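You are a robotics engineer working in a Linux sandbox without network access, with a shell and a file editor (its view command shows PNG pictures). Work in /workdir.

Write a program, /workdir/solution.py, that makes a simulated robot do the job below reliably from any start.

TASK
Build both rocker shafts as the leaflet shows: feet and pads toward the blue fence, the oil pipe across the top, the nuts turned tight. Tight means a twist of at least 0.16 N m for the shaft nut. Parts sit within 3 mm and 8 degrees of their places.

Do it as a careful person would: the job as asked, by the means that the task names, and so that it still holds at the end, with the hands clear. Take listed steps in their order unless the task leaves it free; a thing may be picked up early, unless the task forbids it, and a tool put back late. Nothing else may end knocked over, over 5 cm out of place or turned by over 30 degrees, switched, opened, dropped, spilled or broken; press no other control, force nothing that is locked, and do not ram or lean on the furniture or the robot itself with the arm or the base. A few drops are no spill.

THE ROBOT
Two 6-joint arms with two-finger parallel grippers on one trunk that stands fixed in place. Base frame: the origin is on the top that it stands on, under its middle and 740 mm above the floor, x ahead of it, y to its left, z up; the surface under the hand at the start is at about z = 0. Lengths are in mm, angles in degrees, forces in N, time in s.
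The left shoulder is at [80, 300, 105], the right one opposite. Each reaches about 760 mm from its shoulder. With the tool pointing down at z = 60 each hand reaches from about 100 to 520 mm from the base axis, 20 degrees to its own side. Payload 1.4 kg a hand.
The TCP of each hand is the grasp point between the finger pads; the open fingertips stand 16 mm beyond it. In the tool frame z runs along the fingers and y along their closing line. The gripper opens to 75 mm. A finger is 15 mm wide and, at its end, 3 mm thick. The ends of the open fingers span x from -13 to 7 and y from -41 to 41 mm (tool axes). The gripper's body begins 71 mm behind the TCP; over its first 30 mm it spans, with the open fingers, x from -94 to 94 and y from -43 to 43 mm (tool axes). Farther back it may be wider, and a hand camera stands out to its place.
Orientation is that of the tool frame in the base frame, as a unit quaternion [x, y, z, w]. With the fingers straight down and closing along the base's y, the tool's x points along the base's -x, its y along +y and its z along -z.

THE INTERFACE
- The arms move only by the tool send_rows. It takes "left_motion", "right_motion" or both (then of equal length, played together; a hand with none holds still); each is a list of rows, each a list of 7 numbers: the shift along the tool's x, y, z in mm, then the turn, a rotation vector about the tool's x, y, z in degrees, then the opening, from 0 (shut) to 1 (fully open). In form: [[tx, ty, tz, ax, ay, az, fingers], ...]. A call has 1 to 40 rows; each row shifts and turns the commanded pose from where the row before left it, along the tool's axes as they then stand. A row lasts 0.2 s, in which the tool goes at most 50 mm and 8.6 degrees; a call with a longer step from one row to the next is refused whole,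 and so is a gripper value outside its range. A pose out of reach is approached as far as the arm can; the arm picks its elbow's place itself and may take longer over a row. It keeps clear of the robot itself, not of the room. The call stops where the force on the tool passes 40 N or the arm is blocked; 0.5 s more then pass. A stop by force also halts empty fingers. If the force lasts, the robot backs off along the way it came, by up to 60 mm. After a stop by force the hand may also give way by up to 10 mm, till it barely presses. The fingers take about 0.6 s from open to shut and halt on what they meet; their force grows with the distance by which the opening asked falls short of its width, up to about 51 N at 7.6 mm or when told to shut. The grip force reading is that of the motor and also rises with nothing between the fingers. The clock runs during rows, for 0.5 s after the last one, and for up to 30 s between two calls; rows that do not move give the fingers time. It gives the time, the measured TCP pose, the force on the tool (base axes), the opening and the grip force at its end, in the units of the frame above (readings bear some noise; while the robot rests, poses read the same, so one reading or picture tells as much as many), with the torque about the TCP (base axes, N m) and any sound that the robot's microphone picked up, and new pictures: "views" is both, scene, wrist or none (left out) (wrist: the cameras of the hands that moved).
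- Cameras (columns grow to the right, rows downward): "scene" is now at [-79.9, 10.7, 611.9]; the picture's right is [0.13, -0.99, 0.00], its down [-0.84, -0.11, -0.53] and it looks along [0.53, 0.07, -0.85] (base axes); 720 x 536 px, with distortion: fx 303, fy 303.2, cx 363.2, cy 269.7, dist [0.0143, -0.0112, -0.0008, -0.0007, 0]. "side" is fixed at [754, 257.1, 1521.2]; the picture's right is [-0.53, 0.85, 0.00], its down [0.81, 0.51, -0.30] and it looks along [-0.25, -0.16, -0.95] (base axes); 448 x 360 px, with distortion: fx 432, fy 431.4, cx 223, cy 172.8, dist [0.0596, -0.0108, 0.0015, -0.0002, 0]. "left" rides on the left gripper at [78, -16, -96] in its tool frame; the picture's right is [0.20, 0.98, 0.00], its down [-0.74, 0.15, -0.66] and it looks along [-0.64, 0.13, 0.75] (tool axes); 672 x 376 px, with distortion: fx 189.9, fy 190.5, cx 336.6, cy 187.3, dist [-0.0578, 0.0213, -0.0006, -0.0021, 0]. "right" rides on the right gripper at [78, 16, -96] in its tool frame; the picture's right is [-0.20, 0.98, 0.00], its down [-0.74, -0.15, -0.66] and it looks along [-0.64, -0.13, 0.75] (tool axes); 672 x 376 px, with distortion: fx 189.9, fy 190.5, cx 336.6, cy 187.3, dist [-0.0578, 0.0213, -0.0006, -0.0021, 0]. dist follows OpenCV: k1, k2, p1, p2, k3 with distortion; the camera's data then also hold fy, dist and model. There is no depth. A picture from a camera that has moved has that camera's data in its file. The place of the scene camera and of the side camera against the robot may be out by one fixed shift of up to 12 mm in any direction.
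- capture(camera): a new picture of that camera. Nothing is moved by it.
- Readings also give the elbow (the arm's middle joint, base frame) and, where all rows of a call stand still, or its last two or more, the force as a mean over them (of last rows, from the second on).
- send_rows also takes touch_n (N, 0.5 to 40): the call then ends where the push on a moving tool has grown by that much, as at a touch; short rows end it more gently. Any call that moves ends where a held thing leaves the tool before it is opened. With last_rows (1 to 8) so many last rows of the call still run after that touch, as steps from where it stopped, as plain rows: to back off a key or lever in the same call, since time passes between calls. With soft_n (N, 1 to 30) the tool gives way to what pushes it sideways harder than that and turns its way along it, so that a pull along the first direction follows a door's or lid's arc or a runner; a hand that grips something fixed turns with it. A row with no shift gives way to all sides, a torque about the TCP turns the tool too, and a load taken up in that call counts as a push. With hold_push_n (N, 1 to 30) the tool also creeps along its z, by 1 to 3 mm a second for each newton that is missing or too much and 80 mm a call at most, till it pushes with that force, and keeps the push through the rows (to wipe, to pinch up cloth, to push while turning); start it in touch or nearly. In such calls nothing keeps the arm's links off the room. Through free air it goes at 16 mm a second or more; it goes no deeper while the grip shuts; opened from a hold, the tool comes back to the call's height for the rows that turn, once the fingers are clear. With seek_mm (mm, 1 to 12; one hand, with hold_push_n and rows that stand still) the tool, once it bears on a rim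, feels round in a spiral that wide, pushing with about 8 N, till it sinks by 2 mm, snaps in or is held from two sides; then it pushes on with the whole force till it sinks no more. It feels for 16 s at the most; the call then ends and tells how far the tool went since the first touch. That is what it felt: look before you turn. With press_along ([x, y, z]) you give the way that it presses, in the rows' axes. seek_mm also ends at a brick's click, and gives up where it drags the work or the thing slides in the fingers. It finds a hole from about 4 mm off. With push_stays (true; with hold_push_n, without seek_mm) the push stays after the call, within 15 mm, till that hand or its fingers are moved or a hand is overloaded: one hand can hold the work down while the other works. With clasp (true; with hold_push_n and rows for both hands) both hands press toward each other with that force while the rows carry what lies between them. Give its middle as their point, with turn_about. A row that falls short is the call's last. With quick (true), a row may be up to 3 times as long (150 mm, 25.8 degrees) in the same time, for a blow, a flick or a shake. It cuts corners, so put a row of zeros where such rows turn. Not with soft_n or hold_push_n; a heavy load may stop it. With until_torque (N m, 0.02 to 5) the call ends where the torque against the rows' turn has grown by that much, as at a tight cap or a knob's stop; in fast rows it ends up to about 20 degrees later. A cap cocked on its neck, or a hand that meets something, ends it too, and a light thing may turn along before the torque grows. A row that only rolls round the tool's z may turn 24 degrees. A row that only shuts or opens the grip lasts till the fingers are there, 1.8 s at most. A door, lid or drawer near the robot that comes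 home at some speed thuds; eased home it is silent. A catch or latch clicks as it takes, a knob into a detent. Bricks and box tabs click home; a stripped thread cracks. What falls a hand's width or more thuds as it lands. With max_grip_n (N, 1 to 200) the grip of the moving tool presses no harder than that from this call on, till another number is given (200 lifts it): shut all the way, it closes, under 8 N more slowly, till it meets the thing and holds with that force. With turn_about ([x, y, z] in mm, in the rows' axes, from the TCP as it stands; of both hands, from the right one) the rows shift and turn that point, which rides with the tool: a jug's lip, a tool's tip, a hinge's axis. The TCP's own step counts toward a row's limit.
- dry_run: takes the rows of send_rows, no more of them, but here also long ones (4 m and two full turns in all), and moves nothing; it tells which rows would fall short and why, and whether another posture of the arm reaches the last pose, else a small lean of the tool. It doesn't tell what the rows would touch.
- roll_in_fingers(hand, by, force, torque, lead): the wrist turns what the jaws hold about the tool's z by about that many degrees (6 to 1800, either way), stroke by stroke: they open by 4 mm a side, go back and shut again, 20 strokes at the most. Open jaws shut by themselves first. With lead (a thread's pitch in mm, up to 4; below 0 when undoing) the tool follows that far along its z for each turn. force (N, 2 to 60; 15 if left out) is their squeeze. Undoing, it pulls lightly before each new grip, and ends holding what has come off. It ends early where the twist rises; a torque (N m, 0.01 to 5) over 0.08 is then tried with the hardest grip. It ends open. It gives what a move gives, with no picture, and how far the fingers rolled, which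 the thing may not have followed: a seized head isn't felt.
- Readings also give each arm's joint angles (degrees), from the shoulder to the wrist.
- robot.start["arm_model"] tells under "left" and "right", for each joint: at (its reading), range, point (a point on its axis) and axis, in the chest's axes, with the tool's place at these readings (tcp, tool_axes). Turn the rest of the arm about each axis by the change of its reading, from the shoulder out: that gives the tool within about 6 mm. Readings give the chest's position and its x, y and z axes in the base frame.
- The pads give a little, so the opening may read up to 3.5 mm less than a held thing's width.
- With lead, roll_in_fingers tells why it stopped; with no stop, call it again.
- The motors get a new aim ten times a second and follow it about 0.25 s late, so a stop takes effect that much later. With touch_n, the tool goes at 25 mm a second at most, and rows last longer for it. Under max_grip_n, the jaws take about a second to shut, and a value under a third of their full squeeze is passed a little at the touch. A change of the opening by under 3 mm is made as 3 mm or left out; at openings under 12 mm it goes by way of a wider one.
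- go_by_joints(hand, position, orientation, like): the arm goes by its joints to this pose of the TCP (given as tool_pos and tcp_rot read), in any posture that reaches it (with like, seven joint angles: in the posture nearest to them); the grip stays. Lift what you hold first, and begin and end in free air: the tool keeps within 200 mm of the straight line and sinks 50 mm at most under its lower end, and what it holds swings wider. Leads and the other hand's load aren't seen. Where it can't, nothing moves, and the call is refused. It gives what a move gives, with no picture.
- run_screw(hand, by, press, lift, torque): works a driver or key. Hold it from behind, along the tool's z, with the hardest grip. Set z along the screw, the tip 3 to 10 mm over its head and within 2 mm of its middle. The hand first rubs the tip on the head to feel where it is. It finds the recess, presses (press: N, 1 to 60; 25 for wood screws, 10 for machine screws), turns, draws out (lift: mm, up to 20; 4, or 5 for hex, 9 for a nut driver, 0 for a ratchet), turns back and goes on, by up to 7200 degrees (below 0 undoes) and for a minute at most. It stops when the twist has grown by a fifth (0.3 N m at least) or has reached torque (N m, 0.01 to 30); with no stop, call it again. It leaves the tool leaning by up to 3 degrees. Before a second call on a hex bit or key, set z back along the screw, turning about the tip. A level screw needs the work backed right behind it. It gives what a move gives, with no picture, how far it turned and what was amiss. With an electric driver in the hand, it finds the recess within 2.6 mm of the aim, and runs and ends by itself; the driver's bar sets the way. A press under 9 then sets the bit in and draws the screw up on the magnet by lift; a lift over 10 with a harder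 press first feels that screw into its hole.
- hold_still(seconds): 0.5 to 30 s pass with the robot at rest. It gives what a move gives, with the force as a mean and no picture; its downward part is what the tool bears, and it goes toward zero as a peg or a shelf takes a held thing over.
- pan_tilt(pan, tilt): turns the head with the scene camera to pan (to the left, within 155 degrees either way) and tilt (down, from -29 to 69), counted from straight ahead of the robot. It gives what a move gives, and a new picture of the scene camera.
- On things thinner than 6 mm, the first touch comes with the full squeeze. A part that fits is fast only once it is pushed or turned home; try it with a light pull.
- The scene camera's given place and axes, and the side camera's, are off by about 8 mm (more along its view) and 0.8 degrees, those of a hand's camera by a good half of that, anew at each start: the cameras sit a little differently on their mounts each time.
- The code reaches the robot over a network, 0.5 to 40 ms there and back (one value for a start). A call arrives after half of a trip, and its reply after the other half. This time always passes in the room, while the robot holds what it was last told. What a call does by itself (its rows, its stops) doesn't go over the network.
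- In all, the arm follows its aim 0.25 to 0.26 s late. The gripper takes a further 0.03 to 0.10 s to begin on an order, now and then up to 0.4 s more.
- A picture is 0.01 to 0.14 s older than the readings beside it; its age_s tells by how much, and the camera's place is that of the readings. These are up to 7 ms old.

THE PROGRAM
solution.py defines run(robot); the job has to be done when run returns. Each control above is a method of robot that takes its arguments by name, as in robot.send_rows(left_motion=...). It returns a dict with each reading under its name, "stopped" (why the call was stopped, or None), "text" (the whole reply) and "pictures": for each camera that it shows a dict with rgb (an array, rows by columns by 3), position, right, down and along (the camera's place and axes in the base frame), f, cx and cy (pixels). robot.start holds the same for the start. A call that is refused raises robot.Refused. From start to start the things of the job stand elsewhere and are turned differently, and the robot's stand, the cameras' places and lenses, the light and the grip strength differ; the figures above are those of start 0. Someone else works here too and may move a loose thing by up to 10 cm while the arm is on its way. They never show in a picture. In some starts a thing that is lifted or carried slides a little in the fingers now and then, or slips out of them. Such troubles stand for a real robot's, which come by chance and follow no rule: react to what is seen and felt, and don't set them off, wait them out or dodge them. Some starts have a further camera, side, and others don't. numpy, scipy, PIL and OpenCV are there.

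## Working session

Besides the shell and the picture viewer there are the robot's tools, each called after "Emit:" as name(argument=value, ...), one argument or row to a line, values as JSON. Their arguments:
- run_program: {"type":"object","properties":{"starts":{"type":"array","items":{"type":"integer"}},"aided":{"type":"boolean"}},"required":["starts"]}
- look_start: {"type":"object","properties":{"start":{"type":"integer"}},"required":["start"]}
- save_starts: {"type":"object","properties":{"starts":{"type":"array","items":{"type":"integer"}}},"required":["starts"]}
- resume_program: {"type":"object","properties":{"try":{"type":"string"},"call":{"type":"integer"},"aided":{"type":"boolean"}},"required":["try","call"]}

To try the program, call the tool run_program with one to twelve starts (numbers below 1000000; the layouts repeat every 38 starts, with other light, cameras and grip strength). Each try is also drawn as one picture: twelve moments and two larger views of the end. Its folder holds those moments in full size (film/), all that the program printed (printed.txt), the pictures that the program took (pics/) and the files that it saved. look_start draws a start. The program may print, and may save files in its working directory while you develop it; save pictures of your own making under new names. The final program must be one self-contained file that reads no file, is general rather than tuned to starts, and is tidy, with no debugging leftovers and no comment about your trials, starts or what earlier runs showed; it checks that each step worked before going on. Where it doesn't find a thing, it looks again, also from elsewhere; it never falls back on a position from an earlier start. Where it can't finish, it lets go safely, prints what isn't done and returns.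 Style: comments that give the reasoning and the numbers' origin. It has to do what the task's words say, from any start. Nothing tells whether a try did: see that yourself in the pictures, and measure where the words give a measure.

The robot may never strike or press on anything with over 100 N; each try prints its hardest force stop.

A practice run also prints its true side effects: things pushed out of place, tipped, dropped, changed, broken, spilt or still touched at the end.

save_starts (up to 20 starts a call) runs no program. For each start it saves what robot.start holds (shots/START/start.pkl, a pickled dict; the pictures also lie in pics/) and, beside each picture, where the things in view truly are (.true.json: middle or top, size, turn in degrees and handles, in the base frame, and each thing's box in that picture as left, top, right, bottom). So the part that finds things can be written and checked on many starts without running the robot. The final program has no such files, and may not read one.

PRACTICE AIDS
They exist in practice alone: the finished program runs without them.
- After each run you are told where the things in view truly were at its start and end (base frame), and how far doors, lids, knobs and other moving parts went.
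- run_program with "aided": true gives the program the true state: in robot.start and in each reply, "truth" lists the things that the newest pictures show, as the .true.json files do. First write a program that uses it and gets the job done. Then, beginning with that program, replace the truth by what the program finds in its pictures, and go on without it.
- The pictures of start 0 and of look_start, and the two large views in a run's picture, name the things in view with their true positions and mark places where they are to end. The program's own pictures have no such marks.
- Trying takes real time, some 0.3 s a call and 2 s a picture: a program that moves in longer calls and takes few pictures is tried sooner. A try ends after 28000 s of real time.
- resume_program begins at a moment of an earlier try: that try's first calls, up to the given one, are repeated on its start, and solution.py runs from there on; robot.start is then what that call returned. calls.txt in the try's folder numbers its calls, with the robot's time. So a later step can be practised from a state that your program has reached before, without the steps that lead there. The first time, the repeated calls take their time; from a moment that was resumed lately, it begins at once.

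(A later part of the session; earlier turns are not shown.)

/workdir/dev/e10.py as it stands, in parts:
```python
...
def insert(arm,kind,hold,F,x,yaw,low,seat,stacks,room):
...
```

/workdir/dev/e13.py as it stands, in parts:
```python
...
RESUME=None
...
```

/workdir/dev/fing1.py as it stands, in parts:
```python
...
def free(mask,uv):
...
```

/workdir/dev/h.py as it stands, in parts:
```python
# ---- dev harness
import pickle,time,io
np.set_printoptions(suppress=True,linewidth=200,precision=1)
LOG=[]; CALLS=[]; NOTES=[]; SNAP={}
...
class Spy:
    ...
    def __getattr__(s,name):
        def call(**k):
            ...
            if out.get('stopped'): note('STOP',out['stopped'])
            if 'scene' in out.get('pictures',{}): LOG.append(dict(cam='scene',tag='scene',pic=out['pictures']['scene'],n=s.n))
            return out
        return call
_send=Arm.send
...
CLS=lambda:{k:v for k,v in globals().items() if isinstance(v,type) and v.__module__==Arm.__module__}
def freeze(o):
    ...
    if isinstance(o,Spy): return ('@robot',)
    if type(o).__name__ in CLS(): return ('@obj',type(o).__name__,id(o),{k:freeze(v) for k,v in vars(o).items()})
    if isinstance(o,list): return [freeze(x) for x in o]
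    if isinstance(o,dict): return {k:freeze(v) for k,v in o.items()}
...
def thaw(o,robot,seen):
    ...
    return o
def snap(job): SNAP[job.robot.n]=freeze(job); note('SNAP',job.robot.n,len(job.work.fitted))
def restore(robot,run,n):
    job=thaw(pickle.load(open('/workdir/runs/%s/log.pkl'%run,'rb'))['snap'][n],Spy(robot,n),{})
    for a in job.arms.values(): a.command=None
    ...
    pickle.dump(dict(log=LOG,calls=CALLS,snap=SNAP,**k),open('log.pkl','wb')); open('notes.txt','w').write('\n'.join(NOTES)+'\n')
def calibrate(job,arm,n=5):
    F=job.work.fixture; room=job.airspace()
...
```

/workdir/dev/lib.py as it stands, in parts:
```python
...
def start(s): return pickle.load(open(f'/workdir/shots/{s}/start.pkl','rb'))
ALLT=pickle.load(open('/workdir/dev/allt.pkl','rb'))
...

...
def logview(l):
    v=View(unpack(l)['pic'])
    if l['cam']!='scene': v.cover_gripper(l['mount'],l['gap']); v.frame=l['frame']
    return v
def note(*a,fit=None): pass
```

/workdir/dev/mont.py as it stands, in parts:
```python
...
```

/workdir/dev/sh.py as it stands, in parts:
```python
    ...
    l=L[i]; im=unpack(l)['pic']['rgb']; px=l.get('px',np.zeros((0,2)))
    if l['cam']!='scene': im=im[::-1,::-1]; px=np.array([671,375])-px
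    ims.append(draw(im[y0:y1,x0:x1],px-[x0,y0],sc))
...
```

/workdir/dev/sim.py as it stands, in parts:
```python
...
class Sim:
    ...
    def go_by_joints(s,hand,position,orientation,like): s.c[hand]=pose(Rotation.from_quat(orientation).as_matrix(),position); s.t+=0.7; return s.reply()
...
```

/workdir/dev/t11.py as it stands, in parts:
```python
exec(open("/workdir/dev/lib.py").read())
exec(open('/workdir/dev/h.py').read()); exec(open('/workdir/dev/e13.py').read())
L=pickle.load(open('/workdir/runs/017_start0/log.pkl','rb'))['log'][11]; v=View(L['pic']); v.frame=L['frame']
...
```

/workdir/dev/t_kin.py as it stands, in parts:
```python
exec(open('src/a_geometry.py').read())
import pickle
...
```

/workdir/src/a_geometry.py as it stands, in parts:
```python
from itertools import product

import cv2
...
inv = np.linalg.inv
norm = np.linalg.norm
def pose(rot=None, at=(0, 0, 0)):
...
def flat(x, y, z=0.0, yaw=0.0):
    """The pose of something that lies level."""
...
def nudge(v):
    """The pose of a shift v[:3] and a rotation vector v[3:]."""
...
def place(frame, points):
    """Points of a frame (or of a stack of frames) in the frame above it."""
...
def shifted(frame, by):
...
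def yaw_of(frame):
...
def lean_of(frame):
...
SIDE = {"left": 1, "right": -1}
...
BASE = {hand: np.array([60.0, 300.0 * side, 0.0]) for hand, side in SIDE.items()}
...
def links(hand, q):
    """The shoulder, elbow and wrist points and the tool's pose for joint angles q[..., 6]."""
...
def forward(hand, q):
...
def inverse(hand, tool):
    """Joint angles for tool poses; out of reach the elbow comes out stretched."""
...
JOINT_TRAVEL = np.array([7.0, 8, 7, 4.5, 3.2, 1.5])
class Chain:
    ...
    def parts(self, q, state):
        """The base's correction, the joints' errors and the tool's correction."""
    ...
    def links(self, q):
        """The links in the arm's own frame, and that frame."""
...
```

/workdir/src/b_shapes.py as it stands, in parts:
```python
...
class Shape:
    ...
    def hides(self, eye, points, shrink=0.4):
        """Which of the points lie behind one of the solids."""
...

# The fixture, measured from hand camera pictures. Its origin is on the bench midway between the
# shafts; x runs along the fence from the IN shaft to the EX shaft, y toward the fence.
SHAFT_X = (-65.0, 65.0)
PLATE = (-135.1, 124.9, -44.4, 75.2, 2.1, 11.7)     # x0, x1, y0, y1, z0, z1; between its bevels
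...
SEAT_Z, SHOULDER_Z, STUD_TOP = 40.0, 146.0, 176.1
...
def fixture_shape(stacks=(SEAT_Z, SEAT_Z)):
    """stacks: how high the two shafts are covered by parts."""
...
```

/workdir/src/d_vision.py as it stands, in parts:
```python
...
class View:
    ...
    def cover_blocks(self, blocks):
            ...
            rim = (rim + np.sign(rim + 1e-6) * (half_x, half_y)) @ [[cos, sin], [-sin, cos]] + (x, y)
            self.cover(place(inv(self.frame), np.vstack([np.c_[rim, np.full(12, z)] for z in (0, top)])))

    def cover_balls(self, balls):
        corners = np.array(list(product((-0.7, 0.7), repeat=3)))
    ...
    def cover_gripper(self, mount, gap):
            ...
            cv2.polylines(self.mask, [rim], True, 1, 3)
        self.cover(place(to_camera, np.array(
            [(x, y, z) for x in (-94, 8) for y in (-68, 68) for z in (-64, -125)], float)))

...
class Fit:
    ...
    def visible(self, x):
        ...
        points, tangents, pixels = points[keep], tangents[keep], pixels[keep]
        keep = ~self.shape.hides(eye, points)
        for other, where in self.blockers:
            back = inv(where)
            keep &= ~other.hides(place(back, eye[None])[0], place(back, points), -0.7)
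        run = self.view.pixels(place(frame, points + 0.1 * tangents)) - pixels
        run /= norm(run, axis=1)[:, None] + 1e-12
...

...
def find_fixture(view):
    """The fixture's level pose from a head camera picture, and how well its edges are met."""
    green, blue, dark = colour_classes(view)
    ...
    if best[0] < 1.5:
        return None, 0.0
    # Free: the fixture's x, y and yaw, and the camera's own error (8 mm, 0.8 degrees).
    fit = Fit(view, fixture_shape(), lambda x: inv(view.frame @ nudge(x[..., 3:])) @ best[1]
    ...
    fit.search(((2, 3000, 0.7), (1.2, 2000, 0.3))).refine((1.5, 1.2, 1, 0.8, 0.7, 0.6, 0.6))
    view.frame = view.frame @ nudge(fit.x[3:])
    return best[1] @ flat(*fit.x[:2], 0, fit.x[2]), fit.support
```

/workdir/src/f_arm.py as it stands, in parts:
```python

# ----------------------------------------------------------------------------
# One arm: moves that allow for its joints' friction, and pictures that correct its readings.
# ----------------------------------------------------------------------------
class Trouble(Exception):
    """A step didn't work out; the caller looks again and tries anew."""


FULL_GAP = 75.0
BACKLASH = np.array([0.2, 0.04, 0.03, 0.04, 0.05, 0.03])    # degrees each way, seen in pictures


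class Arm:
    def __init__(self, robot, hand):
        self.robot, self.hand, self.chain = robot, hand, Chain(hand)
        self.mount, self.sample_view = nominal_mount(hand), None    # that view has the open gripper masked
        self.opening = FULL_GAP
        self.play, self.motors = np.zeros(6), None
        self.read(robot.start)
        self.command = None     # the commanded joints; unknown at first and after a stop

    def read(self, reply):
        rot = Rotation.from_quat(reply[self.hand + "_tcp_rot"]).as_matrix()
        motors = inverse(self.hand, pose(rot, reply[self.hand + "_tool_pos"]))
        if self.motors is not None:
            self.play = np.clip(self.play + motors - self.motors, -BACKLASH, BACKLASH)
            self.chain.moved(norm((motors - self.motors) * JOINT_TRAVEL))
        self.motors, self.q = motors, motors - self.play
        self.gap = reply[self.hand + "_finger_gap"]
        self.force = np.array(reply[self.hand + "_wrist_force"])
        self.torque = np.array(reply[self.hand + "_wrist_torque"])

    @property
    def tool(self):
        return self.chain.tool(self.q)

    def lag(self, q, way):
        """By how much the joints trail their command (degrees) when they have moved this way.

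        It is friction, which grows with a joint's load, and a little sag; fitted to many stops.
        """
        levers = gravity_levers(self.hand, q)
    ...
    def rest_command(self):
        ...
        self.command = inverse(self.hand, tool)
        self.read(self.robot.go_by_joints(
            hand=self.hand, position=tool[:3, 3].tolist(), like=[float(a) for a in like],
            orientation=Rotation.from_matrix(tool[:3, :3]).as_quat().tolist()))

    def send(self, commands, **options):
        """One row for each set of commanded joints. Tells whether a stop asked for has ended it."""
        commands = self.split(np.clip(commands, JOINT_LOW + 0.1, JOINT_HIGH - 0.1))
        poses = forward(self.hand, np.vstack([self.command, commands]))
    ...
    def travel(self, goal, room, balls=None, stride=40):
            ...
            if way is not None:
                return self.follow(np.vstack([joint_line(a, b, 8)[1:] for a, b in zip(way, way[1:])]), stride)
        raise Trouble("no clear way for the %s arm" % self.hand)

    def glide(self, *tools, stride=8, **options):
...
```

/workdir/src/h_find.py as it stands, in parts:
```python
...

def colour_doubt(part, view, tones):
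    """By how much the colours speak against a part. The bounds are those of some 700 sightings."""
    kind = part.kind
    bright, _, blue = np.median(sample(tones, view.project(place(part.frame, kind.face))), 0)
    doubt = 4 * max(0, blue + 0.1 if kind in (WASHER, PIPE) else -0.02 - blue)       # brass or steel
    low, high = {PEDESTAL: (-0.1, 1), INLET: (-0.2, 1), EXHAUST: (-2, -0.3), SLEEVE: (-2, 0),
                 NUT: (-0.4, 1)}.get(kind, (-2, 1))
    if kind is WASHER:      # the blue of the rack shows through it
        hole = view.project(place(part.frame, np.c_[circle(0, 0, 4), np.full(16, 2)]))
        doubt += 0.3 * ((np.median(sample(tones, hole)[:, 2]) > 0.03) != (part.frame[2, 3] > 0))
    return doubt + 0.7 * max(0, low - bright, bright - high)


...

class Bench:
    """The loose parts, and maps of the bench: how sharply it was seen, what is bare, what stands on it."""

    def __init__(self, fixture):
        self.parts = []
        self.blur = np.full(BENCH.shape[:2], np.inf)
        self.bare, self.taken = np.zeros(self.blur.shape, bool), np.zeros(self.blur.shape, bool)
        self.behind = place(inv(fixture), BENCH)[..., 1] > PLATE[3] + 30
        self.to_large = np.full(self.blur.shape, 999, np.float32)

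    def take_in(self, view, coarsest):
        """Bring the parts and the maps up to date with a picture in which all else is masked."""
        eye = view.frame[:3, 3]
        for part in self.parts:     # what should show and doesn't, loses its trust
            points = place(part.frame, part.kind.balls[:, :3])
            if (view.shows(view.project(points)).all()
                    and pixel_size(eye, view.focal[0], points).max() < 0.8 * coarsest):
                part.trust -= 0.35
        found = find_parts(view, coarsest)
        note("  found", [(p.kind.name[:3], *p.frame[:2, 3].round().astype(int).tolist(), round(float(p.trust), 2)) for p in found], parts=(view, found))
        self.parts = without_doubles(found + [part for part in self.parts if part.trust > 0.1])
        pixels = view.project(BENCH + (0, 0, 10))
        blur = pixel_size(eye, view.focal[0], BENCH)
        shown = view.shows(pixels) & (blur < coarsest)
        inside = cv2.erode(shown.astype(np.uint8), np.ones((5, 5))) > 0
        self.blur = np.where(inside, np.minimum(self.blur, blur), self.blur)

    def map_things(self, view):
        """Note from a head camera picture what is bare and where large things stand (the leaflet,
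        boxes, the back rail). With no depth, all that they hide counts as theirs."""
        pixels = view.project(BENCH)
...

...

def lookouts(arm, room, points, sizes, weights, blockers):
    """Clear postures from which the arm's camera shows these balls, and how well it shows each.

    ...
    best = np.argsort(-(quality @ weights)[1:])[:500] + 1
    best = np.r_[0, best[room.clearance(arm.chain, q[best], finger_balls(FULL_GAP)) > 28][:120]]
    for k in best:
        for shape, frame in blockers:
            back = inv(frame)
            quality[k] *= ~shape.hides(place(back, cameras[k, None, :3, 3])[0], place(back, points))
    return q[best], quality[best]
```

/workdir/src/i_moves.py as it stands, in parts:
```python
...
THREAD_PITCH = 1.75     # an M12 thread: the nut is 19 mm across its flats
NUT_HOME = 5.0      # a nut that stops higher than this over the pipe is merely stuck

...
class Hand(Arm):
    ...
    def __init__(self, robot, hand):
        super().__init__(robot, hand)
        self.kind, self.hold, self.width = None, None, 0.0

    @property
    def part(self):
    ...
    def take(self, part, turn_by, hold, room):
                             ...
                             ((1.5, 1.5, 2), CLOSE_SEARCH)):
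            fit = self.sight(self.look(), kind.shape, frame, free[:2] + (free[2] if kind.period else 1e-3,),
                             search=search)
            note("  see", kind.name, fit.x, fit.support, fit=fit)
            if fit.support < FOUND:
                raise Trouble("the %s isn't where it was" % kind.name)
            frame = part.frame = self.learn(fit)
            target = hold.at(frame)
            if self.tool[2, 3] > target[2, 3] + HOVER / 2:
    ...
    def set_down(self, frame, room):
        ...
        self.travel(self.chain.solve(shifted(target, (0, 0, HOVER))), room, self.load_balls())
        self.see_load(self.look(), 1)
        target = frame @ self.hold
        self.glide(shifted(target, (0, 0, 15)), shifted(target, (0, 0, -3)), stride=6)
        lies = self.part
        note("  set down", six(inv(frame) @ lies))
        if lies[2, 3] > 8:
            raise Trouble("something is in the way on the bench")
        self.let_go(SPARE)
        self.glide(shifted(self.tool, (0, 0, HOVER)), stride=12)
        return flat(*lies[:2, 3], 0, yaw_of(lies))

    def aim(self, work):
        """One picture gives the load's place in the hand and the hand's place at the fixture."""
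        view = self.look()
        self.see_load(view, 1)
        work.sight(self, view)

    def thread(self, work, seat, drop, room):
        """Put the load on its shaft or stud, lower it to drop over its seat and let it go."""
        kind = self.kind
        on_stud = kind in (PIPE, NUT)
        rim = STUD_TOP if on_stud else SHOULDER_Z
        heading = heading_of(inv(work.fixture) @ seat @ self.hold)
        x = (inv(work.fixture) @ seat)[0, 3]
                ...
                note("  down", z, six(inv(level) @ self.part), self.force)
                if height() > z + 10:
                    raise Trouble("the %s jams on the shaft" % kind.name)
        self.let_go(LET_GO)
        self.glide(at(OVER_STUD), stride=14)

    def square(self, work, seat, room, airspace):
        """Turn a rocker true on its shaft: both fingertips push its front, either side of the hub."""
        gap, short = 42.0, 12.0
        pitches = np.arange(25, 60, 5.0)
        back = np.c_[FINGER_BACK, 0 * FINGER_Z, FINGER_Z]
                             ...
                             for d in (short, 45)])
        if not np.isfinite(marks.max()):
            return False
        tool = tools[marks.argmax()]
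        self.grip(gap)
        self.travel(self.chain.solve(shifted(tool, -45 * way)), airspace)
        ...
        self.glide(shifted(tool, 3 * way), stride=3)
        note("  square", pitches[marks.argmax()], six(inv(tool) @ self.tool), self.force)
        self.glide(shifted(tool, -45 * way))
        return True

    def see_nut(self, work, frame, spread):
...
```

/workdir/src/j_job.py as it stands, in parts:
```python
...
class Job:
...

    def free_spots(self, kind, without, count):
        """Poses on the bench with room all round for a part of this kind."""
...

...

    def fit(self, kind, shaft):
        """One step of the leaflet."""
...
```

```bash
cd /workdir; python3 - <<'EOF'
import re
def sub(f,a,b,n=1):
    s=open(f).read(); assert s.count(a)>=1,(f,a); assert n!=1 or s.count(a)==1,(f,a,s.count(a)); open(f,'w').write(s.replace(a,b))
sub('src/a_geometry.py','from itertools import product\n','from collections import Counter\nfrom itertools import product\n')
# vision
sub('src/d_vision.py','''            self.cover(place(inv(self.frame), np.vstack([np.c_[rim, np.full(12, z)] for z in (0, top)])))
''','''            self.cover(place(inv(self.frame), np.vstack(
                [np.c_[rim, np.full(12, z)] for z in np.linspace(0, top, 2 + int(top / 40))])))
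''')
sub('src/d_vision.py','''    """The fixture's level pose from a head camera picture, and how well its edges are met."""''',
'''    """From a head camera picture: how well the fixture's edges are met, its pose, and the camera's error."""''')
sub('src/d_vision.py','''        return None, 0.0
''','''        return 0.0, None, None
''')
sub('src/d_vision.py','''    view.frame = view.frame @ nudge(fit.x[3:])
    return best[1] @ flat(*fit.x[:2], 0, fit.x[2]), fit.support
''','''    return fit.support, best[1] @ flat(*fit.x[:2], 0, fit.x[2]), nudge(fit.x[3:])
''')
sub('src/d_vision.py','''        self.cover(place(to_camera, np.array(
            [(x, y, z) for x in (-94, 8) for y in (-68, 68) for z in (-64, -125)], float)))''',
'''        self.cover(place(to_camera, np.array(list(product(
            np.linspace(-94, 8, 8), np.linspace(-68, 68, 9), (-64, -95, -125))))))''')
# arm
sub('src/f_arm.py','''        self.mount, self.sample_view = nominal_mount(hand), None    # that view has the open gripper masked
        self.opening = FULL_GAP
''','''        self.sample_view = View(robot.start["pictures"][hand])
        self.mount, _ = fit_mount(self.sample_view, hand, robot.start[hand + "_finger_gap"])
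        self.sample_view.cover_gripper(self.mount, FULL_GAP)
        self.opening = FULL_GAP
        self.arrival = None     # the pose in free air from which the present close work began
''')
sub('src/f_arm.py','''        self.read(self.robot.go_by_joints(
            hand=self.hand, position=tool[:3, 3].tolist(), like=[float(a) for a in like],
            orientation=Rotation.from_matrix(tool[:3, :3]).as_quat().tolist()))
''','''        try:
            self.read(self.robot.go_by_joints(
                hand=self.hand, position=tool[:3, 3].tolist(), like=[float(a) for a in like],
                orientation=Rotation.from_matrix(tool[:3, :3]).as_quat().tolist()))
        except self.robot.Refused:
            pass    # the command stays, and after a stop that is close to the arm's pose anyway
''')
sub('src/f_arm.py','''                return self.follow(np.vstack([joint_line(a, b, 8)[1:] for a, b in zip(way, way[1:])]), stride)
        raise Trouble("no clear way for the %s arm" % self.hand)
''','''                return self.go_through(way[1:], stride)
        raise Trouble("no clear way for the %s arm" % self.hand)

    def go_through(self, postures, stride=40):
        self.arrival = None
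        self.follow(np.vstack([joint_line(a, b, 8)[1:] for a, b in zip([self.q, *postures], postures)]), stride)
        self.arrival = self.tool

    def back_out(self):
        """Leave close work the way it was begun, upward first."""
        if self.arrival is not None:
            self.glide(shifted(self.tool, (0, 0, max(0, self.arrival[2, 3] - self.tool[2, 3]))), self.arrival)

    def balls(self):
        """The gripper's body and the links, in the base frame."""
        return carried(self.chain.links(self.q)[-1], arm_balls(self.chain, self.q[None])[0])
''')
# moves
sub('src/i_moves.py','''        self.kind, self.hold, self.width = None, None, 0.0
''','''        self.kind, self.hold, self.width = None, None, 0.0
        self.source = None      # where the load lay
''')
sub('src/i_moves.py','''            fit = self.sight(self.look(), kind.shape, frame, free[:2] + (free[2] if kind.period else 1e-3,),
                             search=search)
            note("  see", kind.name, fit.x, fit.support, fit=fit)
            if fit.support < FOUND:
                raise Trouble("the %s isn't where it was" % kind.name)
            frame = part.frame = self.learn(fit)
''','''            view = self.look()
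            fit = self.sight(view, kind.shape, frame, free[:2] + (free[2] if kind.period else 1e-3,), search=search)
            doubt = colour_doubt(Part(kind, view.frame @ fit.frame_of(fit.x)), view, against_bench(view))
            note("  see", kind.name, fit.x, fit.support, "colour", doubt, fit=fit)
            if fit.support < FOUND or doubt > 0.3:
                raise Trouble("the %s isn't where it was" % kind.name)
            frame = self.source = self.learn(fit)
''')
sub('src/i_moves.py','''        self.see_load(self.look(), 1)
        target = frame @ self.hold
        self.glide(shifted(target, (0, 0, 15))''','''        self.glide(shifted(target, (0, 0, 15))''')
sub('src/i_moves.py','''        if lies[2, 3] > 8:
''','''        if lies[2, 3] > 8 and frame is not self.source:
''')
sub('src/i_moves.py','''        return flat(*lies[:2, 3], 0, yaw_of(lies))''','''        return flat(*lies[:2, 3], frame[2, 3], yaw_of(lies))''')
sub('src/i_moves.py','''                if height() > z + 10:
                    raise Trouble("the %s jams on the shaft" % kind.name)
''','''                if height() > z + 8:
                    break       # the hand holds it against the shaft; let go, it slides freely
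''')
sub('src/i_moves.py','''        view = self.look()
        work.sight(self, view)
        camera = inv(view.frame) @ frame
        fit = Fit(view, NUT.shape, lambda x: camera @ flat(*np.moveaxis(x, -1, 0)), [0.5, 0.5, spread, 25])
        fit.search(((1.5, 3000, 1.0),)).refine(CLOSE_WIDTHS)
        note("  nut", fit.x, fit.support, frame[2, 3] + fit.x[2], fit=fit)
        if fit.support < FOUND:
            raise Trouble("the nut isn't on its stud")
        return frame @ flat(0, 0, *fit.x[2:])
''','''        off = work.measure(self, Part(NUT, frame), spread)
        if off is None:
            raise Trouble("the nut isn't on its stud")
        return frame @ flat(0, 0, *off[2:])
''')
sub('src/i_moves.py','''        self.glide(shifted(tool, -45 * way))
        return True
''','''        self.glide(shifted(tool, -45 * way))
''')
sub('src/i_moves.py','''        if not np.isfinite(marks.max()):
            return False
        tool = tools[marks.argmax()]
''','''        return marks.max(), tools[marks.argmax()]

    def square(self, work, seat, tool, airspace):
        """Push a rocker true on its shaft."""
        gap, short, way = SQUARE_GAP, SQUARE_SHORT, seat[:3, 1]
''')
sub('src/i_moves.py','''    def square(self, work, seat, room, airspace):
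        """Turn a rocker true on its shaft: both fingertips push its front, either side of the hub."""
        gap, short = 42.0, 12.0
''','''    def squaring_pose(self, seat, room):
        """A mark and the pose in which both fingertips touch a rocker's front, either side of the hub."""
        gap, short = SQUARE_GAP, SQUARE_SHORT
''')
sub('src/i_moves.py','''note("  square", pitches[marks.argmax()], six''','''note("  square", 180 - lean_of(tool), six''')
sub('src/i_moves.py','''NUT_HOME = 5.0 ''','''SQUARE_GAP, SQUARE_SHORT = 42.0, 12.0   # to push a rocker true: the opening, and the run-up
NUT_HOME = 5.0 ''')

# finding
s=open('src/h_find.py').read()
a=s.index('class Bench:'); b=s.index('    def map_things')
s=s[:a]+'''class Bench:
    """The loose parts, and maps of the bench: what is bare, what stands on it, and (unseen) the
    chance that the pictures so far would have missed a part."""

    def __init__(self, fixture):
        self.parts = []
        self.unseen = np.ones(BENCH.shape[:2], np.float32)
        self.bare, self.taken = np.zeros(self.unseen.shape, bool), np.zeros(self.unseen.shape, bool)
        self.behind = place(inv(fixture), BENCH)[..., 1] > PLATE[3] + 30
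        self.to_large = np.full(self.unseen.shape, 999, np.float32)

    def take_in(self, view, coarsest):
        """Bring the parts and the maps up to date with a picture in which all else is masked."""
        eye = view.frame[:3, 3]
        found = [part for part in find_parts(view, coarsest)
                 if self.look_up(self.to_large, part.frame[:3, 3]) > 0]
        note("  found", *["%s(%d,%d)%.2f" % (p.kind.name[:3], *p.frame[:2, 3], p.trust) for p in found], parts=(view, found))
        for part in self.parts:     # what should show and doesn't, loses trust
            points = place(part.frame, part.kind.balls[:, :3])
            if (view.shows(view.project(points)).all()
                    and pixel_size(eye, view.focal[0], points).max() < 0.8 * coarsest
                    and not any(new.kind is part.kind and new.overlaps(part) for new in found)):
                part.trust -= 0.35
        self.parts = without_doubles(found + [part for part in self.parts if part.trust > 0.3])
        blur = pixel_size(eye, view.focal[0], BENCH)
        shown = view.shows(view.project(BENCH + (0, 0, 10))) & (blur < coarsest)
        inside = cv2.erode(shown.astype(np.uint8), np.ones((5, 5))) > 0
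        self.unseen *= np.where(inside, np.clip(0.1 * blur ** 1.5, 0.1, 0.8), 1)

'''+s[b:]
s=s.replace('''def lookouts(arm, room, points, sizes, weights, blockers):''','''def lookouts(arm, room, points, sizes, weights, blockers, clearance=28):''')
s=s.replace('finger_balls(FULL_GAP)) > 28]','finger_balls(FULL_GAP)) > clearance]')
s=s.replace('''    bright, _, blue = np.median(sample(tones, view.project(place(part.frame, kind.face))), 0)
''','''    pixels = view.project(place(part.frame, kind.face))
    shown = view.shows(pixels) & shown
    if shown.sum() < 4:
        return 0.25
    bright, _, blue = np.median(sample(tones, pixels[shown]), 0)
''').replace('def colour_doubt(part, view, tones):','def colour_doubt(part, view, tones, shown=True):')
s=s.replace('''    if kind is WASHER:      # the blue''','''    if kind is WASHER and part.frame[2, 3] < SEAT_Z:    # the blue''')
s=s.replace('''!= (part.frame[2, 3] > 0))''','''!= (part.frame[2, 3] > RACK_Z / 2))''')
open('src/h_find.py','w').write(s)

s=open('src/j_job.py').read()
a=s.index('    def free_spots'); b=s.index('    def fit(self')
middle=s[a:b]
head='''

# ----------------------------------------------------------------------------
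# The job.
# ----------------------------------------------------------------------------
# The leaflet's steps, each for the IN and the EX shaft.
LAYERS = [(PEDESTAL, PEDESTAL), (WASHER, WASHER), (INLET, EXHAUST), (SLEEVE, SLEEVE),
          (INLET, EXHAUST), (WASHER, WASHER), (PEDESTAL, PEDESTAL), (PIPE,), (NUT, NUT)]
STEPS = [(kind, shaft) for layer in LAYERS for shaft, kind in enumerate(layer)]
ROCKERS = (INLET, EXHAUST)
PARK = np.array([100.0, -10, 100, 85, 0, 0])    # the left arm's: upright and turned aside
HEAD_TURNS = ((0, 60), (35, 55), (-35, 55))     # pan and tilt; together they show all that is in reach
ASKEW = 4.0         # a rocker that is turned by more is set true; 8 degrees are allowed
GOOD = 12.0         # a mark from which a part is taken straight to its shaft
TRIES = 7


class Work:
    """The fixture, and the parts that are on it so far."""

    def __init__(self, fixture):
        self.fixture, self.fitted, self.tops = fixture, [], [SEAT_Z, SEAT_Z]

    def seat(self, kind, shaft):
        return self.fixture @ flat(0 if kind is PIPE else SHAFT_X[shaft], 0, self.tops[shaft])

    def add(self, part, shaft):
        self.fitted.append(part)
        for k in (0, 1) if part.kind is PIPE else (shaft,):
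            self.tops[k] += part.kind.height

    def blocks(self):
        return (fixture_blocks(self.fixture) + [b for x in SHAFT_X for b in shaft_blocks(self.fixture, x)]
                + [b for part in self.fitted for b in part.kind.blocks(part.frame)])

    def blockers(self, frame=np.eye(4), without=None):
        """The fitted parts and, last, the fixture, with their poses in this frame."""
        return [(shape, inv(frame) @ at) for shape, at in
                [(part.kind.shape, part.frame) for part in self.fitted if part is not without]
                + [(fixture_shape(), self.fixture)]]

    def sight(self, arm, view, search=((2, 800, 1.0),)):
        """Correct the arm by the fixture's edges in a picture of its camera; tells whether it could."""
        blockers = self.blockers(self.fixture)[:-1]
        if arm.kind is not None:
            blockers.append((arm.kind.shape, inv(self.fixture) @ arm.part))
        fit = arm.sight(view, fixture_shape(self.tops), self.fixture, blockers=blockers, search=search)
        note("  fixture", fit.x[:6], fit.support, fit.count, fit=fit)
        good = fit.support > FOUND + 0.05 and fit.count > 40
        if good:
            arm.learn(fit)
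        return good

    def measure(self, arm, part, spread=1.0):
        """How far a part is off its seat (x, y, z, yaw), or None if a picture doesn't show it there."""
        view, kind = arm.look(), part.kind
        self.sight(arm, view)
        camera, blockers = inv(view.frame) @ part.frame, self.blockers(part.frame, part)
        fit = Fit(view, kind.shape, lambda x: camera @ flat(*np.moveaxis(x, -1, 0)),
                  [0.6, 0.6, spread, 25 if kind is NUT else 9 if kind in ROCKERS else 1], blockers)
        fit.search(((1.5, 3000, 1.0),)).refine(CLOSE_WIDTHS)
        # The edges of a thin washer are much like those of the part under it; its brass isn't.
        doubt = colour_doubt(Part(kind, part.frame @ flat(*fit.x)), view, against_bench(view),
                             in_sight(inv(camera)[:3, 3], kind.face, blockers))
        note("  seated", kind.name, part.frame[2, 3], fit.x, fit.support, fit.count, "colour", doubt, fit=fit)
        return fit.x if fit.support > FOUND and (kind is not WASHER or doubt < 0.2) else None


class Job:
    def __init__(self, robot):
        self.robot = robot
        self.arms = {hand: Hand(robot, hand) for hand in SIDE}
        self.work, self.bench, self.busy, self.head_error = None, None, None, np.eye(4)

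    def room(self, without=None):
        """What is there to keep clear of."""
        return Room(self.work.blocks() + [b for part in self.bench.parts if part is not without
                                          for b in part.kind.blocks(part.frame)], self.bench.big)

    def airspace(self):
        """The room for travelling: loose parts may have been moved, so all the bench is kept clear of."""
        return Room(self.work.blocks() + [post(0, 0, 2000, 28)], self.bench.big)

    def use(self, arm):
        """One arm works at a time, and the other is parked."""
        if self.busy not in (None, arm):
            self.busy.travel(PARK * [SIDE[self.busy.hand], 1, 1, 1, 1, 1], self.airspace(), self.busy.load_balls())
            self.busy.command = None    # a stop of the other arm resets this one's command too
        self.busy = arm
        return arm

    # Looking round.
    def head_view(self, pan, tilt):
        view = View(self.robot.pan_tilt(pan=pan, tilt=tilt)["pictures"]["scene"])
        view.frame = view.frame @ self.head_error
        return view

    def masked(self, view, own=None):
        """The view with the work and the robot masked; own is the arm that carries the camera."""
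        view.cover_blocks(self.work.blocks() + TRUNK)
        for arm in self.arms.values():
            if arm is own:
                view.cover_balls(arm.balls()[len(body_balls(arm.hand)):])
            else:
                view.cover_balls(arm.balls() + (0, 0, 0, 5))
                view.cover(place(inv(view.frame) @ arm.tool, finger_balls(arm.gap + 20)[:, :3]))
        return view

    def prepare(self):
        """Find the fixture, learn where the arms truly are, and find the parts."""
        for arm in self.arms.values():
            # Nothing is known yet, so the shoulder lifts the hand straight up before it swings aside.
            park, raised = PARK * [SIDE[arm.hand], 1, 1, 1, 1, 1], np.r_[arm.q[0], PARK[1], arm.q[2:]]
            arm.go_through([raised, np.r_[park[0], raised[1:]], park])
        support = 0.0
        for pan, tilt in HEAD_TURNS + ((70, 50), (-70, 50), (0, 40)):
            if support < 0.6:
                found = find_fixture(self.head_view(pan, tilt))
                note("find", found[0], found[1][:2, 3] if found[0] else "")
                if found[0] > support:
                    support, fixture, error = found
        if support < 0.4:
            raise Trouble("the fixture isn't in sight")
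        self.work, self.bench, self.head_error = Work(fixture), Bench(fixture), error
        self.overlook()
        for arm in self.arms.values():
            self.calibrate(arm)
        self.survey()

    def overlook(self):
        """Go over the whole bench with the head camera."""
        self.use(None)
        views = [self.masked(self.head_view(*turn_to)) for turn_to in HEAD_TURNS]
        for view in views:
            self.bench.map_things(view)
        for view in views:
            self.bench.take_in(view, 4.0)

    def calibrate(self, arm):
        """Look at the fixture from five postures, each time that in which the arm is least sure."""
        points = place(self.work.fixture, np.array([(x, y, z) for x in (-110, 0, 100)
                                                    for y, z in ((-40, 17), (27, 145), (27, 17), (-12, 90))], float))
        postures, quality = lookouts(arm, self.airspace(), points, 5, np.ones(12), self.work.blockers(), 45)
        shown = (quality > 0).sum(1)
        postures, good = list(postures[shown >= min(8, np.sort(shown)[-10:].min())]), 0
        note("calibrate", arm.hand, len(postures))
        for _ in range(min(9, len(postures))):
            marks = ([np.trace(arm.chain.doubt(q)[:3, :3]) for q in postures] if good else
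                     -norm((postures - np.median(postures, 0)) * JOINT_TRAVEL, axis=1))
            self.use(arm).travel(postures.pop(np.argmax(marks)), self.airspace())
            view = arm.look()
            good += self.work.sight(arm, view, ((3, 1000, 1.2), (1.5, 600, 0.4)) if good else (
                (6, 4000, 1.2), (4, 2000, 0.5), (2.5, 1500, 0.25), (1.5, 1000, 0.1)))
            if good == 5:
                return
        if not good:
            raise Trouble("the %s hand's camera doesn't find the fixture" % arm.hand)

    def turn_camera_on(self, points, sizes, weights, blockers, move=False):
        """Bring a hand camera to where it shows most of these balls; gives that arm."""
        best = (-1.0, None, None)
        for arm in sorted(self.arms.values(), key=lambda arm: arm is not self.busy):
            postures, quality = lookouts(arm, self.airspace(), points, sizes, weights, blockers)
            # Short ways are preferred, and so is the arm that is out already.
            ways = norm((postures - arm.q) * JOINT_TRAVEL, axis=1)
            marks = quality @ weights * (1 if arm is self.busy else 0.7) / (1 + ways / 3000 + 0.15 * (ways > 0))
            marks[ways < 60] *= not move
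            if marks.max() > best[0]:
                best = (marks.max(), arm, postures[marks.argmax()])
            if best[0] > 0.75 * weights.sum():
                break
        _, arm, posture = best
        note("lookout", arm.hand, best[0] / weights.sum(), norm((posture - arm.q) * JOINT_TRAVEL))
        if (posture != arm.q).any():
            self.use(arm).travel(posture, self.airspace())
        if arm.opening < FULL_GAP:
            self.use(arm).grip(FULL_GAP)
        return arm

    def survey(self, kind=None):
        """Look round with the hands till the parts that are still needed, or those of one kind, are
        known for sure."""
        bench = self.bench
        needed = Counter(k for k, _ in STEPS[len(self.work.fitted):])
        cells = BENCH[::4, ::4].reshape(-1, 3) + (0, 0, 10)
        cells = cells[(Room(self.work.blocks() + TRUNK, bench.big).gaps(np.c_[cells, 0 * cells[:, 0]], False) > 5)
                      & (cells[:, 0] > 20) & (np.min([norm(cells - b, axis=1) for b in BASE.values()], 0) < 800)]
        for _ in range(14):
            seen = Counter(part.kind for part in bench.parts)
            sure = Counter(part.kind for part in bench.parts if part.trust >= 1)
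            open_kinds = [k for k in ([kind] if kind else KINDS) if sure[k] != needed[k]]
            doubtful = [part for part in bench.parts if part.trust < 1 or sure[part.kind] > needed[part.kind]]
            note("survey", [(k.name[:3], seen[k], sure[k], needed[k]) for k in open_kinds])
            if not open_kinds:
                break
            discs = np.vstack([np.zeros((0, 3))] + [part.outline() for part in doubtful])
            points = np.vstack([cells, np.c_[discs[:, :2], np.full(len(discs), 15)]])
            # A doubtful part counts as much as a square foot of bench while parts are missing.
            weights = np.r_[np.full(len(cells), 1 if any(seen[k] < needed[k] for k in open_kinds) else 0.05),
                            [60 / len(part.kind.discs) for part in doubtful for _ in part.kind.discs]]
            weights = weights * bench.look_up(bench.unseen, points)
            arm = self.turn_camera_on(points, np.r_[np.full(len(cells), 20), discs[:, 2] + 10], weights,
                                      self.work.blockers(), True)
            view = arm.look()
            self.work.sight(arm, view)
            bench.take_in(self.masked(view, arm), 2.0)

    # Planning.
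'''
tail='''    # Doing.
    def put_on(self, kind, seat):
        """Bring a part to its shaft, by way of a better place on the bench where that is needed."""
        for _ in range(4):
            self.survey(kind)
            part, arm, turn_by, hold, goal, drop = self.plan(kind, seat)
            self.bench.parts.remove(part)
            self.use(arm).take(part, turn_by, hold, self.airspace())
            if drop is not None:
                return arm.thread(self.work, goal, drop, self.airspace())
            self.bench.parts.append(Part(kind, arm.set_down(goal, self.airspace()), 1.0))
        raise Trouble("the %s can't be got into a good grip" % kind.name)

    def inspect(self, part):
        """How far a part is off its seat, or None if it isn't there from two points of view."""
        kind = part.kind
        if kind is NUT:     # it may be anywhere on its thread
            part = Part(NUT, shifted(part.frame, (0, 0, 8)))
        rims = kind.shape.points[(kind.shape.radii == 0) & (kind.shape.points[:, 2] > kind.height / 2)]
        # A rocker's turn shows in its ends.
        weights = 1 + (kind in ROCKERS) * np.abs(rims[:, 0]) / 10
        for move in (False, True):
            arm = self.turn_camera_on(place(part.frame, rims), 4, weights, self.work.blockers(without=part), move)
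            off = self.work.measure(arm, part, 5 if kind is NUT else 1)
            if off is not None and (kind is NUT or abs(off[2]) < 2.5):
                return off
        return None

    def set_true(self, part, off):
        """A rocker is free on its shaft and may turn as it slides down."""
        for _ in range(3):
            if off is None or abs(off[3]) < ASKEW:
                break
            ways = {arm: arm.squaring_pose(part.frame, self.room()) for arm in self.arms.values()}
            arm = max(ways, key=lambda arm: ways[arm][0] + 3 * (arm is self.busy))
            if np.isfinite(ways[arm][0]):
                self.use(arm).square(self.work, part.frame, ways[arm][1], self.airspace())
                off = self.inspect(part)
        return off

    def tighten(self, seat):
        ways = {arm: widest_swing(arm.chain, self.room(), seat) for arm in self.arms.values()}
        arm = max(ways, key=lambda arm: ways[arm][0])
        note("  swing", arm.hand, ways[arm][0], ways[arm][1].pitch, ways[arm][2])
        twist = self.use(arm).tighten(self.work, seat, *ways[arm][1:], self.airspace())
        print("A nut is tight, at %.2f N m." % twist)

    def recover(self):
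        """Get the hand clear and empty; what it still holds goes back to where it lay."""
        arm = self.busy
        if arm is None:
            return
        if arm.kind is None or not arm.grips():
            arm.let_go(max(LET_GO, arm.opening - arm.width))
        arm.back_out()
        if arm.kind is not None:
            self.bench.parts.append(Part(arm.kind, arm.set_down(arm.source, self.airspace()), 0.5))

    def step(self, kind, shaft):
        """One step of the leaflet. After any trouble the bench is looked at anew."""
        part = Part(kind, self.work.seat(kind, shaft))
        for tries in range(TRIES):
            try:
                off = None
                if tries:
                    self.recover()
                    self.bench.unseen[:] = 1
                    self.overlook()
                    if sum(other.kind is kind for other in self.bench.parts) < sum(
                            k is kind for k, _ in STEPS[len(self.work.fitted):]):
                        off = self.inspect(part)    # a part that got away may have gone home by itself
                if off is None:
                    self.put_on(kind, part.frame)
                    off = self.inspect(part)
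                if off is None:
                    raise Trouble("the %s isn't on its seat" % kind.name)
                if kind is NUT:
                    self.tighten(part.frame)
                self.work.add(part, shaft)
                return
            except Trouble as trouble:
                print("Trying again, as %s." % trouble)
                note("TROUBLE", trouble)
        raise Trouble("the %s couldn't be fitted" % kind.name)

    def check_rockers(self):
        """Set all the rockers true; gives those that aren't."""
        askew = []
        for part in [part for part in self.work.fitted if part.kind in ROCKERS]:
            try:
                off = self.set_true(part, self.inspect(part))
            except Trouble as trouble:
                note("TROUBLE", trouble)
                off = None
                self.recover()
            if off is None or abs(off[3]) > 7:
                askew.append(part)
        return askew


def run(robot):
    job = Job(robot)
    try:
        job.prepare()
        for kind, shaft in STEPS:
            job.step(kind, shaft)
        for part in job.check_rockers():
            print("Not done: an %s couldn't be set true." % part.kind.name)
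    except Trouble as trouble:
        left = STEPS[len(job.work.fitted) if job.work else 0:]
        print("Stopped, as %s. Not fitted: %s." % (trouble, ", ".join(kind.name for kind, _ in left)))
    try:
        job.recover()
        job.use(None)
    except Trouble as trouble:
        print("The arm isn't parked, as %s." % trouble)
'''
open('src/j_job.py','w').write(head+middle+tail)
sub('src/b_shapes.py','''# The fixture, measured''','''def in_sight(eye, points, blockers, shrink=0.4):
    """Which points none of the blockers, (shape, pose) pairs, hides."""
    shown = np.ones(len(points), bool)
    for shape, frame in blockers:
        back = inv(frame)
        shown &= ~shape.hides(place(back, eye[None])[0], place(back, points), shrink)
    return shown


# The fixture, measured''')
sub('src/d_vision.py','''        keep = ~self.shape.hides(eye, points)
        for other, where in self.blockers:
            back = inv(where)
            keep &= ~other.hides(place(back, eye[None])[0], place(back, points), -0.7)
''','''        keep = ~self.shape.hides(eye, points) & in_sight(eye, points, self.blockers, -0.7)
''')
sub('src/h_find.py','''        for shape, frame in blockers:
            back = inv(frame)
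            quality[k] *= ~shape.hides(place(back, cameras[k, None, :3, 3])[0], place(back, points))
''','''        shown = quality[k] > 0
        quality[k, shown] *= in_sight(cameras[k, :3, 3], points[shown], blockers)
''')
EOF
python3 - <<'EOF'
import pickle,numpy as np
np.set_printoptions(suppress=True,precision=0,linewidth=200)
P=np.array([np.r_[s['left_tool_pos'],s['right_tool_pos']] for s in (pickle.load(open(f'/workdir/shots/{k}/start.pkl','rb')) for k in range(38))])
print(P.min(0),P.max(0))
F=pickle.load(open('/workdir/dev/fixtures.pkl','rb')); print(type(F)); print(F if not isinstance(F,dict) else list(F.items())[:2])
EOF
```

```text
[ 160.  293.  112.  160. -538.  124.] [ 399.  543.  148.  399. -294.  128.]
<class 'dict'>
[(0, array([[  0.,   1.,   0., 350.],
       [ -1.,   0.,   0.,  49.],
       [  0.,   0.,   1.,   0.],
       [  0.,   0.,   0.,   1.]])), (1, array([[ -0.,   1.,   0., 361.],
       [ -1.,  -0.,   0.,  52.],
       [  0.,   0.,   1.,   0.],
       [  0.,   0.,   0.,   1.]]))]
```

```bash
cd /workdir; cat > dev/ed.py <<'EOF'
def sub(f,a,b):
    f='/workdir/'+f; s=open(f).read(); assert s.count(a)==1,(f,a,s.count(a)); open(f,'w').write(s.replace(a,b))
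def cut(f,a,b,new):
    "replace from the start of a up to (not including) b"
    f='/workdir/'+f; s=open(f).read(); assert s.count(a)==1,(f,a,s.count(a)); i=s.index(a); j=s.index(b,i+1) if b else len(s); open(f,'w').write(s[:i]+new+s[j:])
EOF
python3 - <<'EOF'
import sys; sys.path.insert(0,'/workdir/dev')
from ed import *
cut('src/j_job.py','        if self.busy not in (None, arm):','        self.busy = arm','''        if self.busy not in (None, arm):
            self.busy.travel(PARK * [SIDE[self.busy.hand], 1, 1, 1, 1, 1], self.airspace(), self.busy.load_balls())
        if arm not in (None, self.busy):
            arm.command = None      # a stop of the other arm may have reset it
''')
sub('src/j_job.py','''                    if sum(other.kind is kind for other in self.bench.parts) < sum(
''','''                    if kind is NUT or sum(other.kind is kind for other in self.bench.parts) < sum(
''')
sub('dev/h.py','''def note(*a,fit=None):
''','''def note(*a,fit=None,parts=None):
    if parts is not None and hasattr(parts[0],'log'):
        l=parts[0].log; l['mask']=np.packbits(parts[0].mask); l['frame']=parts[0].frame.copy(); l['tag']+=' find'
        l['px']=np.vstack([np.zeros((0,2))]+[parts[0].project(place(p.frame,p.kind.shape.points[::2])) for p in parts[1]]); l['found']=[(p.kind.name,p.frame,p.trust,p.features) for p in parts[1]]
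''')
sub('dev/h.py','''            if 'scene' in out.get('pictures',{}): LOG.append(dict(cam='scene',tag='scene',pic=out['pictures']['scene'],n=s.n))
''','''            if 'scene' in out.get('pictures',{}):
                p=dict(out['pictures']['scene']); p['jpg']=cv2.imencode('.webp',p.pop('rgb'),[cv2.IMWRITE_WEBP_QUALITY,101])[1]; LOG.append(dict(cam='scene',tag='scene',pic=p,n=s.n))
''')
sub('dev/h.py','''    if type(o).__name__ in CLS(): return ('@obj',type(o).__name__,id(o),{k:freeze(v) for k,v in vars(o).items()})
''','''    if type(o).__name__ in CLS(): return ('@obj',type(o).__name__,id(o),{k:freeze(v) for k,v in vars(o).items() if k not in ('tones','slants','rgb','log')})
''')
sub('dev/h.py','''def snap(job): SNAP[job.robot.n]=freeze(job); note('SNAP',job.robot.n,len(job.work.fitted))''',
'''def snap(job): SNAP[job.robot.n]=zlib.compress(pickle.dumps(freeze(job)),1); note('SNAP',job.robot.n,len(job.work.fitted),'clock',[c['out']['clock'] for c in CALLS if 'clock' in c['out']][-1:])''')
sub('dev/h.py','''    job=thaw(pickle.load(open('/workdir/runs/%s/log.pkl'%run,'rb'))['snap'][n],Spy(robot,n),{})''',
'''    job=thaw(pickle.loads(zlib.decompress(pickle.load(open('/workdir/runs/%s/log.pkl'%run,'rb'))['snap'][n])),robot,{})''')
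sub('dev/h.py','import pickle,time,io','import pickle,time,io,zlib,traceback')
cut('dev/h.py','def calibrate(job','', '''_head=Job.head_view
def head_view(s,*a):
    v=_head(s,*a); v.log=LOG[-1]; return v
Job.head_view=head_view
_step,_run,_check=Job.step,run,Job.check_rockers
UPTO=99; RESUME=None; JOB=[]
def step(s,kind,shaft):
    JOB[:]=[s]; s.asked=getattr(s,'asked',0)+1
    if s.asked<=len(s.work.fitted): return
    snap(s)
    if len(s.work.fitted)>=UPTO: raise Trouble('enough')
    _step(s,kind,shaft)
def check(s): snap(s); return _check(s)
Job.step,Job.check_rockers=step,check
def run(robot):
    spy=Spy(robot,RESUME[1] if RESUME else 0)
    if RESUME:
        Job.__init__=lambda s,r:vars(s).update(vars(restore(r,*RESUME)),asked=0); Job.prepare=lambda s:None
    try: _run(spy)
    except Exception: note('CRASH',traceback.format_exc()); raise
    finally: save(fixture=JOB and JOB[0].work.fixture,parts=JOB and [(p.kind.name,p.frame,p.trust) for p in JOB[0].bench.parts])
''')
sub('dev/lib.py','def note(*a,fit=None): pass','def note(*a,**k): pass')
sub('dev/lib.py',"""    if l['cam']!='scene': v.cover_gripper(l['mount'],l['gap']); v.frame=l['frame']
""","""    if l['cam']!='scene': v.cover_gripper(l['mount'],l['gap'])
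    if 'frame' in l: v.frame=l['frame']
    if 'mask' in l: v.mask=np.unpackbits(l['mask'])[:v.mask.size].reshape(v.mask.shape)
""")
sub('dev/sh.py',"""    if l['cam']!='scene': im=im[::-1""","""    if 'mask' in l: im=np.where(logview(l).mask[...,None]>0,im//2+np.array([50,0,0],np.uint8),im)
    if l['cam']!='scene': im=im[::-1""")
EOF
cat > dev/e14.py <<'EOF'
UPTO=0
EOF
cat > dev/sim.py <<'EOF'
# kinematic stand-in for the robot: no physics, no pictures
class Sim:
    class Refused(Exception): pass
    def __init__(s,st):
        s.start=st; s.job=None; s.t=0; s.strokes=0; s.rows=0; s.pics=0; s.gap={h:75. for h in SIDE}
        s.m={h:inverse(h,pose(Rotation.from_quat(st[h+'_tcp_rot']).as_matrix(),st[h+'_tool_pos'])) for h in SIDE}; s.c={h:forward(h,s.m[h]) for h in SIDE}
    def reply(s,stopped=None):
        o=dict(stopped=stopped,clock=s.t,text='',pictures={})
        for h in SIDE:
            T=forward(h,s.m[h]); o.update({h+'_tool_pos':T[:3,3],h+'_tcp_rot':Rotation.from_matrix(T[:3,:3]).as_quat(),h+'_finger_gap':s.gap[h],h+'_wrist_force':[0,0,0],h+'_wrist_torque':[0,0,0.6 if s.strokes>=19 else 0.1]})
        return o
    def go_by_joints(s,hand,position,orientation,like): s.c[hand]=pose(Rotation.from_quat(orientation).as_matrix(),position); s.t+=0.7; return s.reply()
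    def send_rows(s,until_torque=None,**k):
        for h in SIDE:
            a=s.job.arms[h]
            for r in k.get(h+'_motion',()):
                assert norm(r[:3])<=50 and norm(r[3:6])<=8.6 and 0<=r[6]<=1,r
                s.c[h]=s.c[h]@nudge(r[:6]); c=inverse(h,s.c[h]); s.m[h]=np.clip(s.m[h],c-a.lag(c,np.ones(6)),c-a.lag(c,-np.ones(6))); s.gap[h]=r[6]*75 if r[6] else a.width-1; s.t+=0.2; s.rows+=1
        s.t+=0.5
        if until_torque:
            s.strokes=s.strokes%19+1
            if s.strokes==19: return s.reply('torque')
        return s.reply()
    def capture(s,camera): s.pics+=1; return dict(pictures={camera:s.start['pictures'][camera]})
    def pan_tilt(s,pan,tilt):
        o=s.reply(); o['pictures']['scene']=s.start['pictures']['scene']; return o
NAME={'shaft pedestal':PEDESTAL,'thrust washer':WASHER,'inlet rocker':INLET,'exhaust rocker':EXHAUST,'spacer sleeve':SLEEVE,'oil pipe':PIPE,'shaft nut':NUT}
OFF={PEDESTAL:(0,6.2),INLET:(-8,1),EXHAUST:(-4,1)}
def true_parts(s):
    out=[]
    for t in ALLT[s%38]:
        k=NAME[t['name']]; o=OFF.get(k,(0,0)); out.append(Part(k,flat(*t['centre'][:2],t['foot_top_z'][0],t['yaw']+30*(k is NUT))@flat(-o[0],-o[1]),1.3))
    return out
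def blind(s):
    global find_fixture
    F=pickle.load(open('/workdir/dev/fixtures.pkl','rb'))[s]
    find_fixture=lambda v:(0.8,F,np.eye(4))
    Fit.search=lambda s,*a,**k:s
    def refine(s,*a,**k):
        s.support,s.count=0.8,100
        return s
    Fit.refine=refine
    V=View(start(0)['pictures']['left'])
    def look(s): s.robot.r.pics+=1; V.frame=s.tool@s.mount; return V
    Arm.look=look
    globals()['colour_doubt']=lambda *a:0
    def see_nut(s,work,frame,spread): return shifted(frame,(0,0,5)) if spread>4 else shifted(frame,(0,0,158-frame[2,3])) if s.robot.r.strokes>=19 else frame
    Hand.see_nut=see_nut
    def take_in(b,view,c):
        if not hasattr(b,'done'):
            b.done=1; b.parts=true_parts(s); n=[p for p in b.parts if p.kind is NUT][0]
            for d in np.random.default_rng(0).uniform(-120,120,(200,2)):
                p=Part(NUT,shifted(n.frame,(*d,0)),1.3); x=np.array([[*p.frame[:2,3],0,40]])
                if JOB[0].room().gaps(x,False)[0]>0 and p.frame[0,3]>120: b.parts.append(p); break
    Bench.take_in=take_in
    _init=Job.__init__
    def init(j,r): _init(j,r); r.r.job=j; JOB[:]=[j]
    Job.__init__=init
EOF
cat > dev/t12.py <<'EOF'
exec(open("/workdir/dev/lib.py").read())
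for f in ('h','sim'): exec(compile(open(f'/workdir/dev/{f}.py').read(),f+'.py','exec'))
S=int(sys.argv[1]); r=Sim(start(S)); blind(S); t=time.time(); snap=lambda j:note('SNAP',len(j.work.fitted))
def save(**k): open(f'/tmp/notes{S}.txt','w').write('\n'.join(NOTES))
if len(sys.argv)>2: exec(sys.argv[2])
run(r); print(S,'robot s',round(r.t),'calls',len(CALLS),'rows',r.rows,'pics',r.pics,'cpu',round(time.time()-t),'staged',sum('drop None' in n for n in NOTES))
EOF
cd dev; export OMP_NUM_THREADS=1; python3 t12.py 0; grep -E "calibr|lookout|survey|TROUB" /tmp/notes0.txt | head -30
```

```text
Trying again, as no clear way for the left arm.
Trying again, as no clear way for the left arm.
A nut is tight, at 0.50 N m.
A nut is tight, at 0.50 N m.
0 robot s 1255 calls 550 rows 4849 pics 118 cpu 59 staged 5
   8 p3   calibrate left 30
  14 p3   calibrate right 18
  21 p3   survey []
  21 p3   survey []
  33 p3   survey []
  48 p3   lookout left 0.82 0.00
  49 p3   survey []
  66 p3   lookout right 0.83 282.33
  68 p3   survey []
  83 p3   lookout right 0.75 210.47
  85 p3   survey []
  99 p3   lookout right 0.82 0.00
 100 p3   survey []
 116 p3   lookout left 0.95 206.06
 118 p3   survey []
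 132 p3   lookout left 1.05 234.32
 134 p3   survey []
 149 p3   lookout left 0.88 121.89
 151 p3   survey []
 167 p3   lookout right 0.85 0.00
 168 p3   survey []
 169 p3   TROUBLE no clear way for the left arm
 176 p6   lookout left 0.61 808.62
 178 p6   survey []
 188 p6   survey []
 201 p6   lookout left 1.21 0.00
 202 p6   survey []
 221 p6   lookout right 0.97 0.00
 222 p6   survey []
 235 p6   lookout right 0.97 0.00
```

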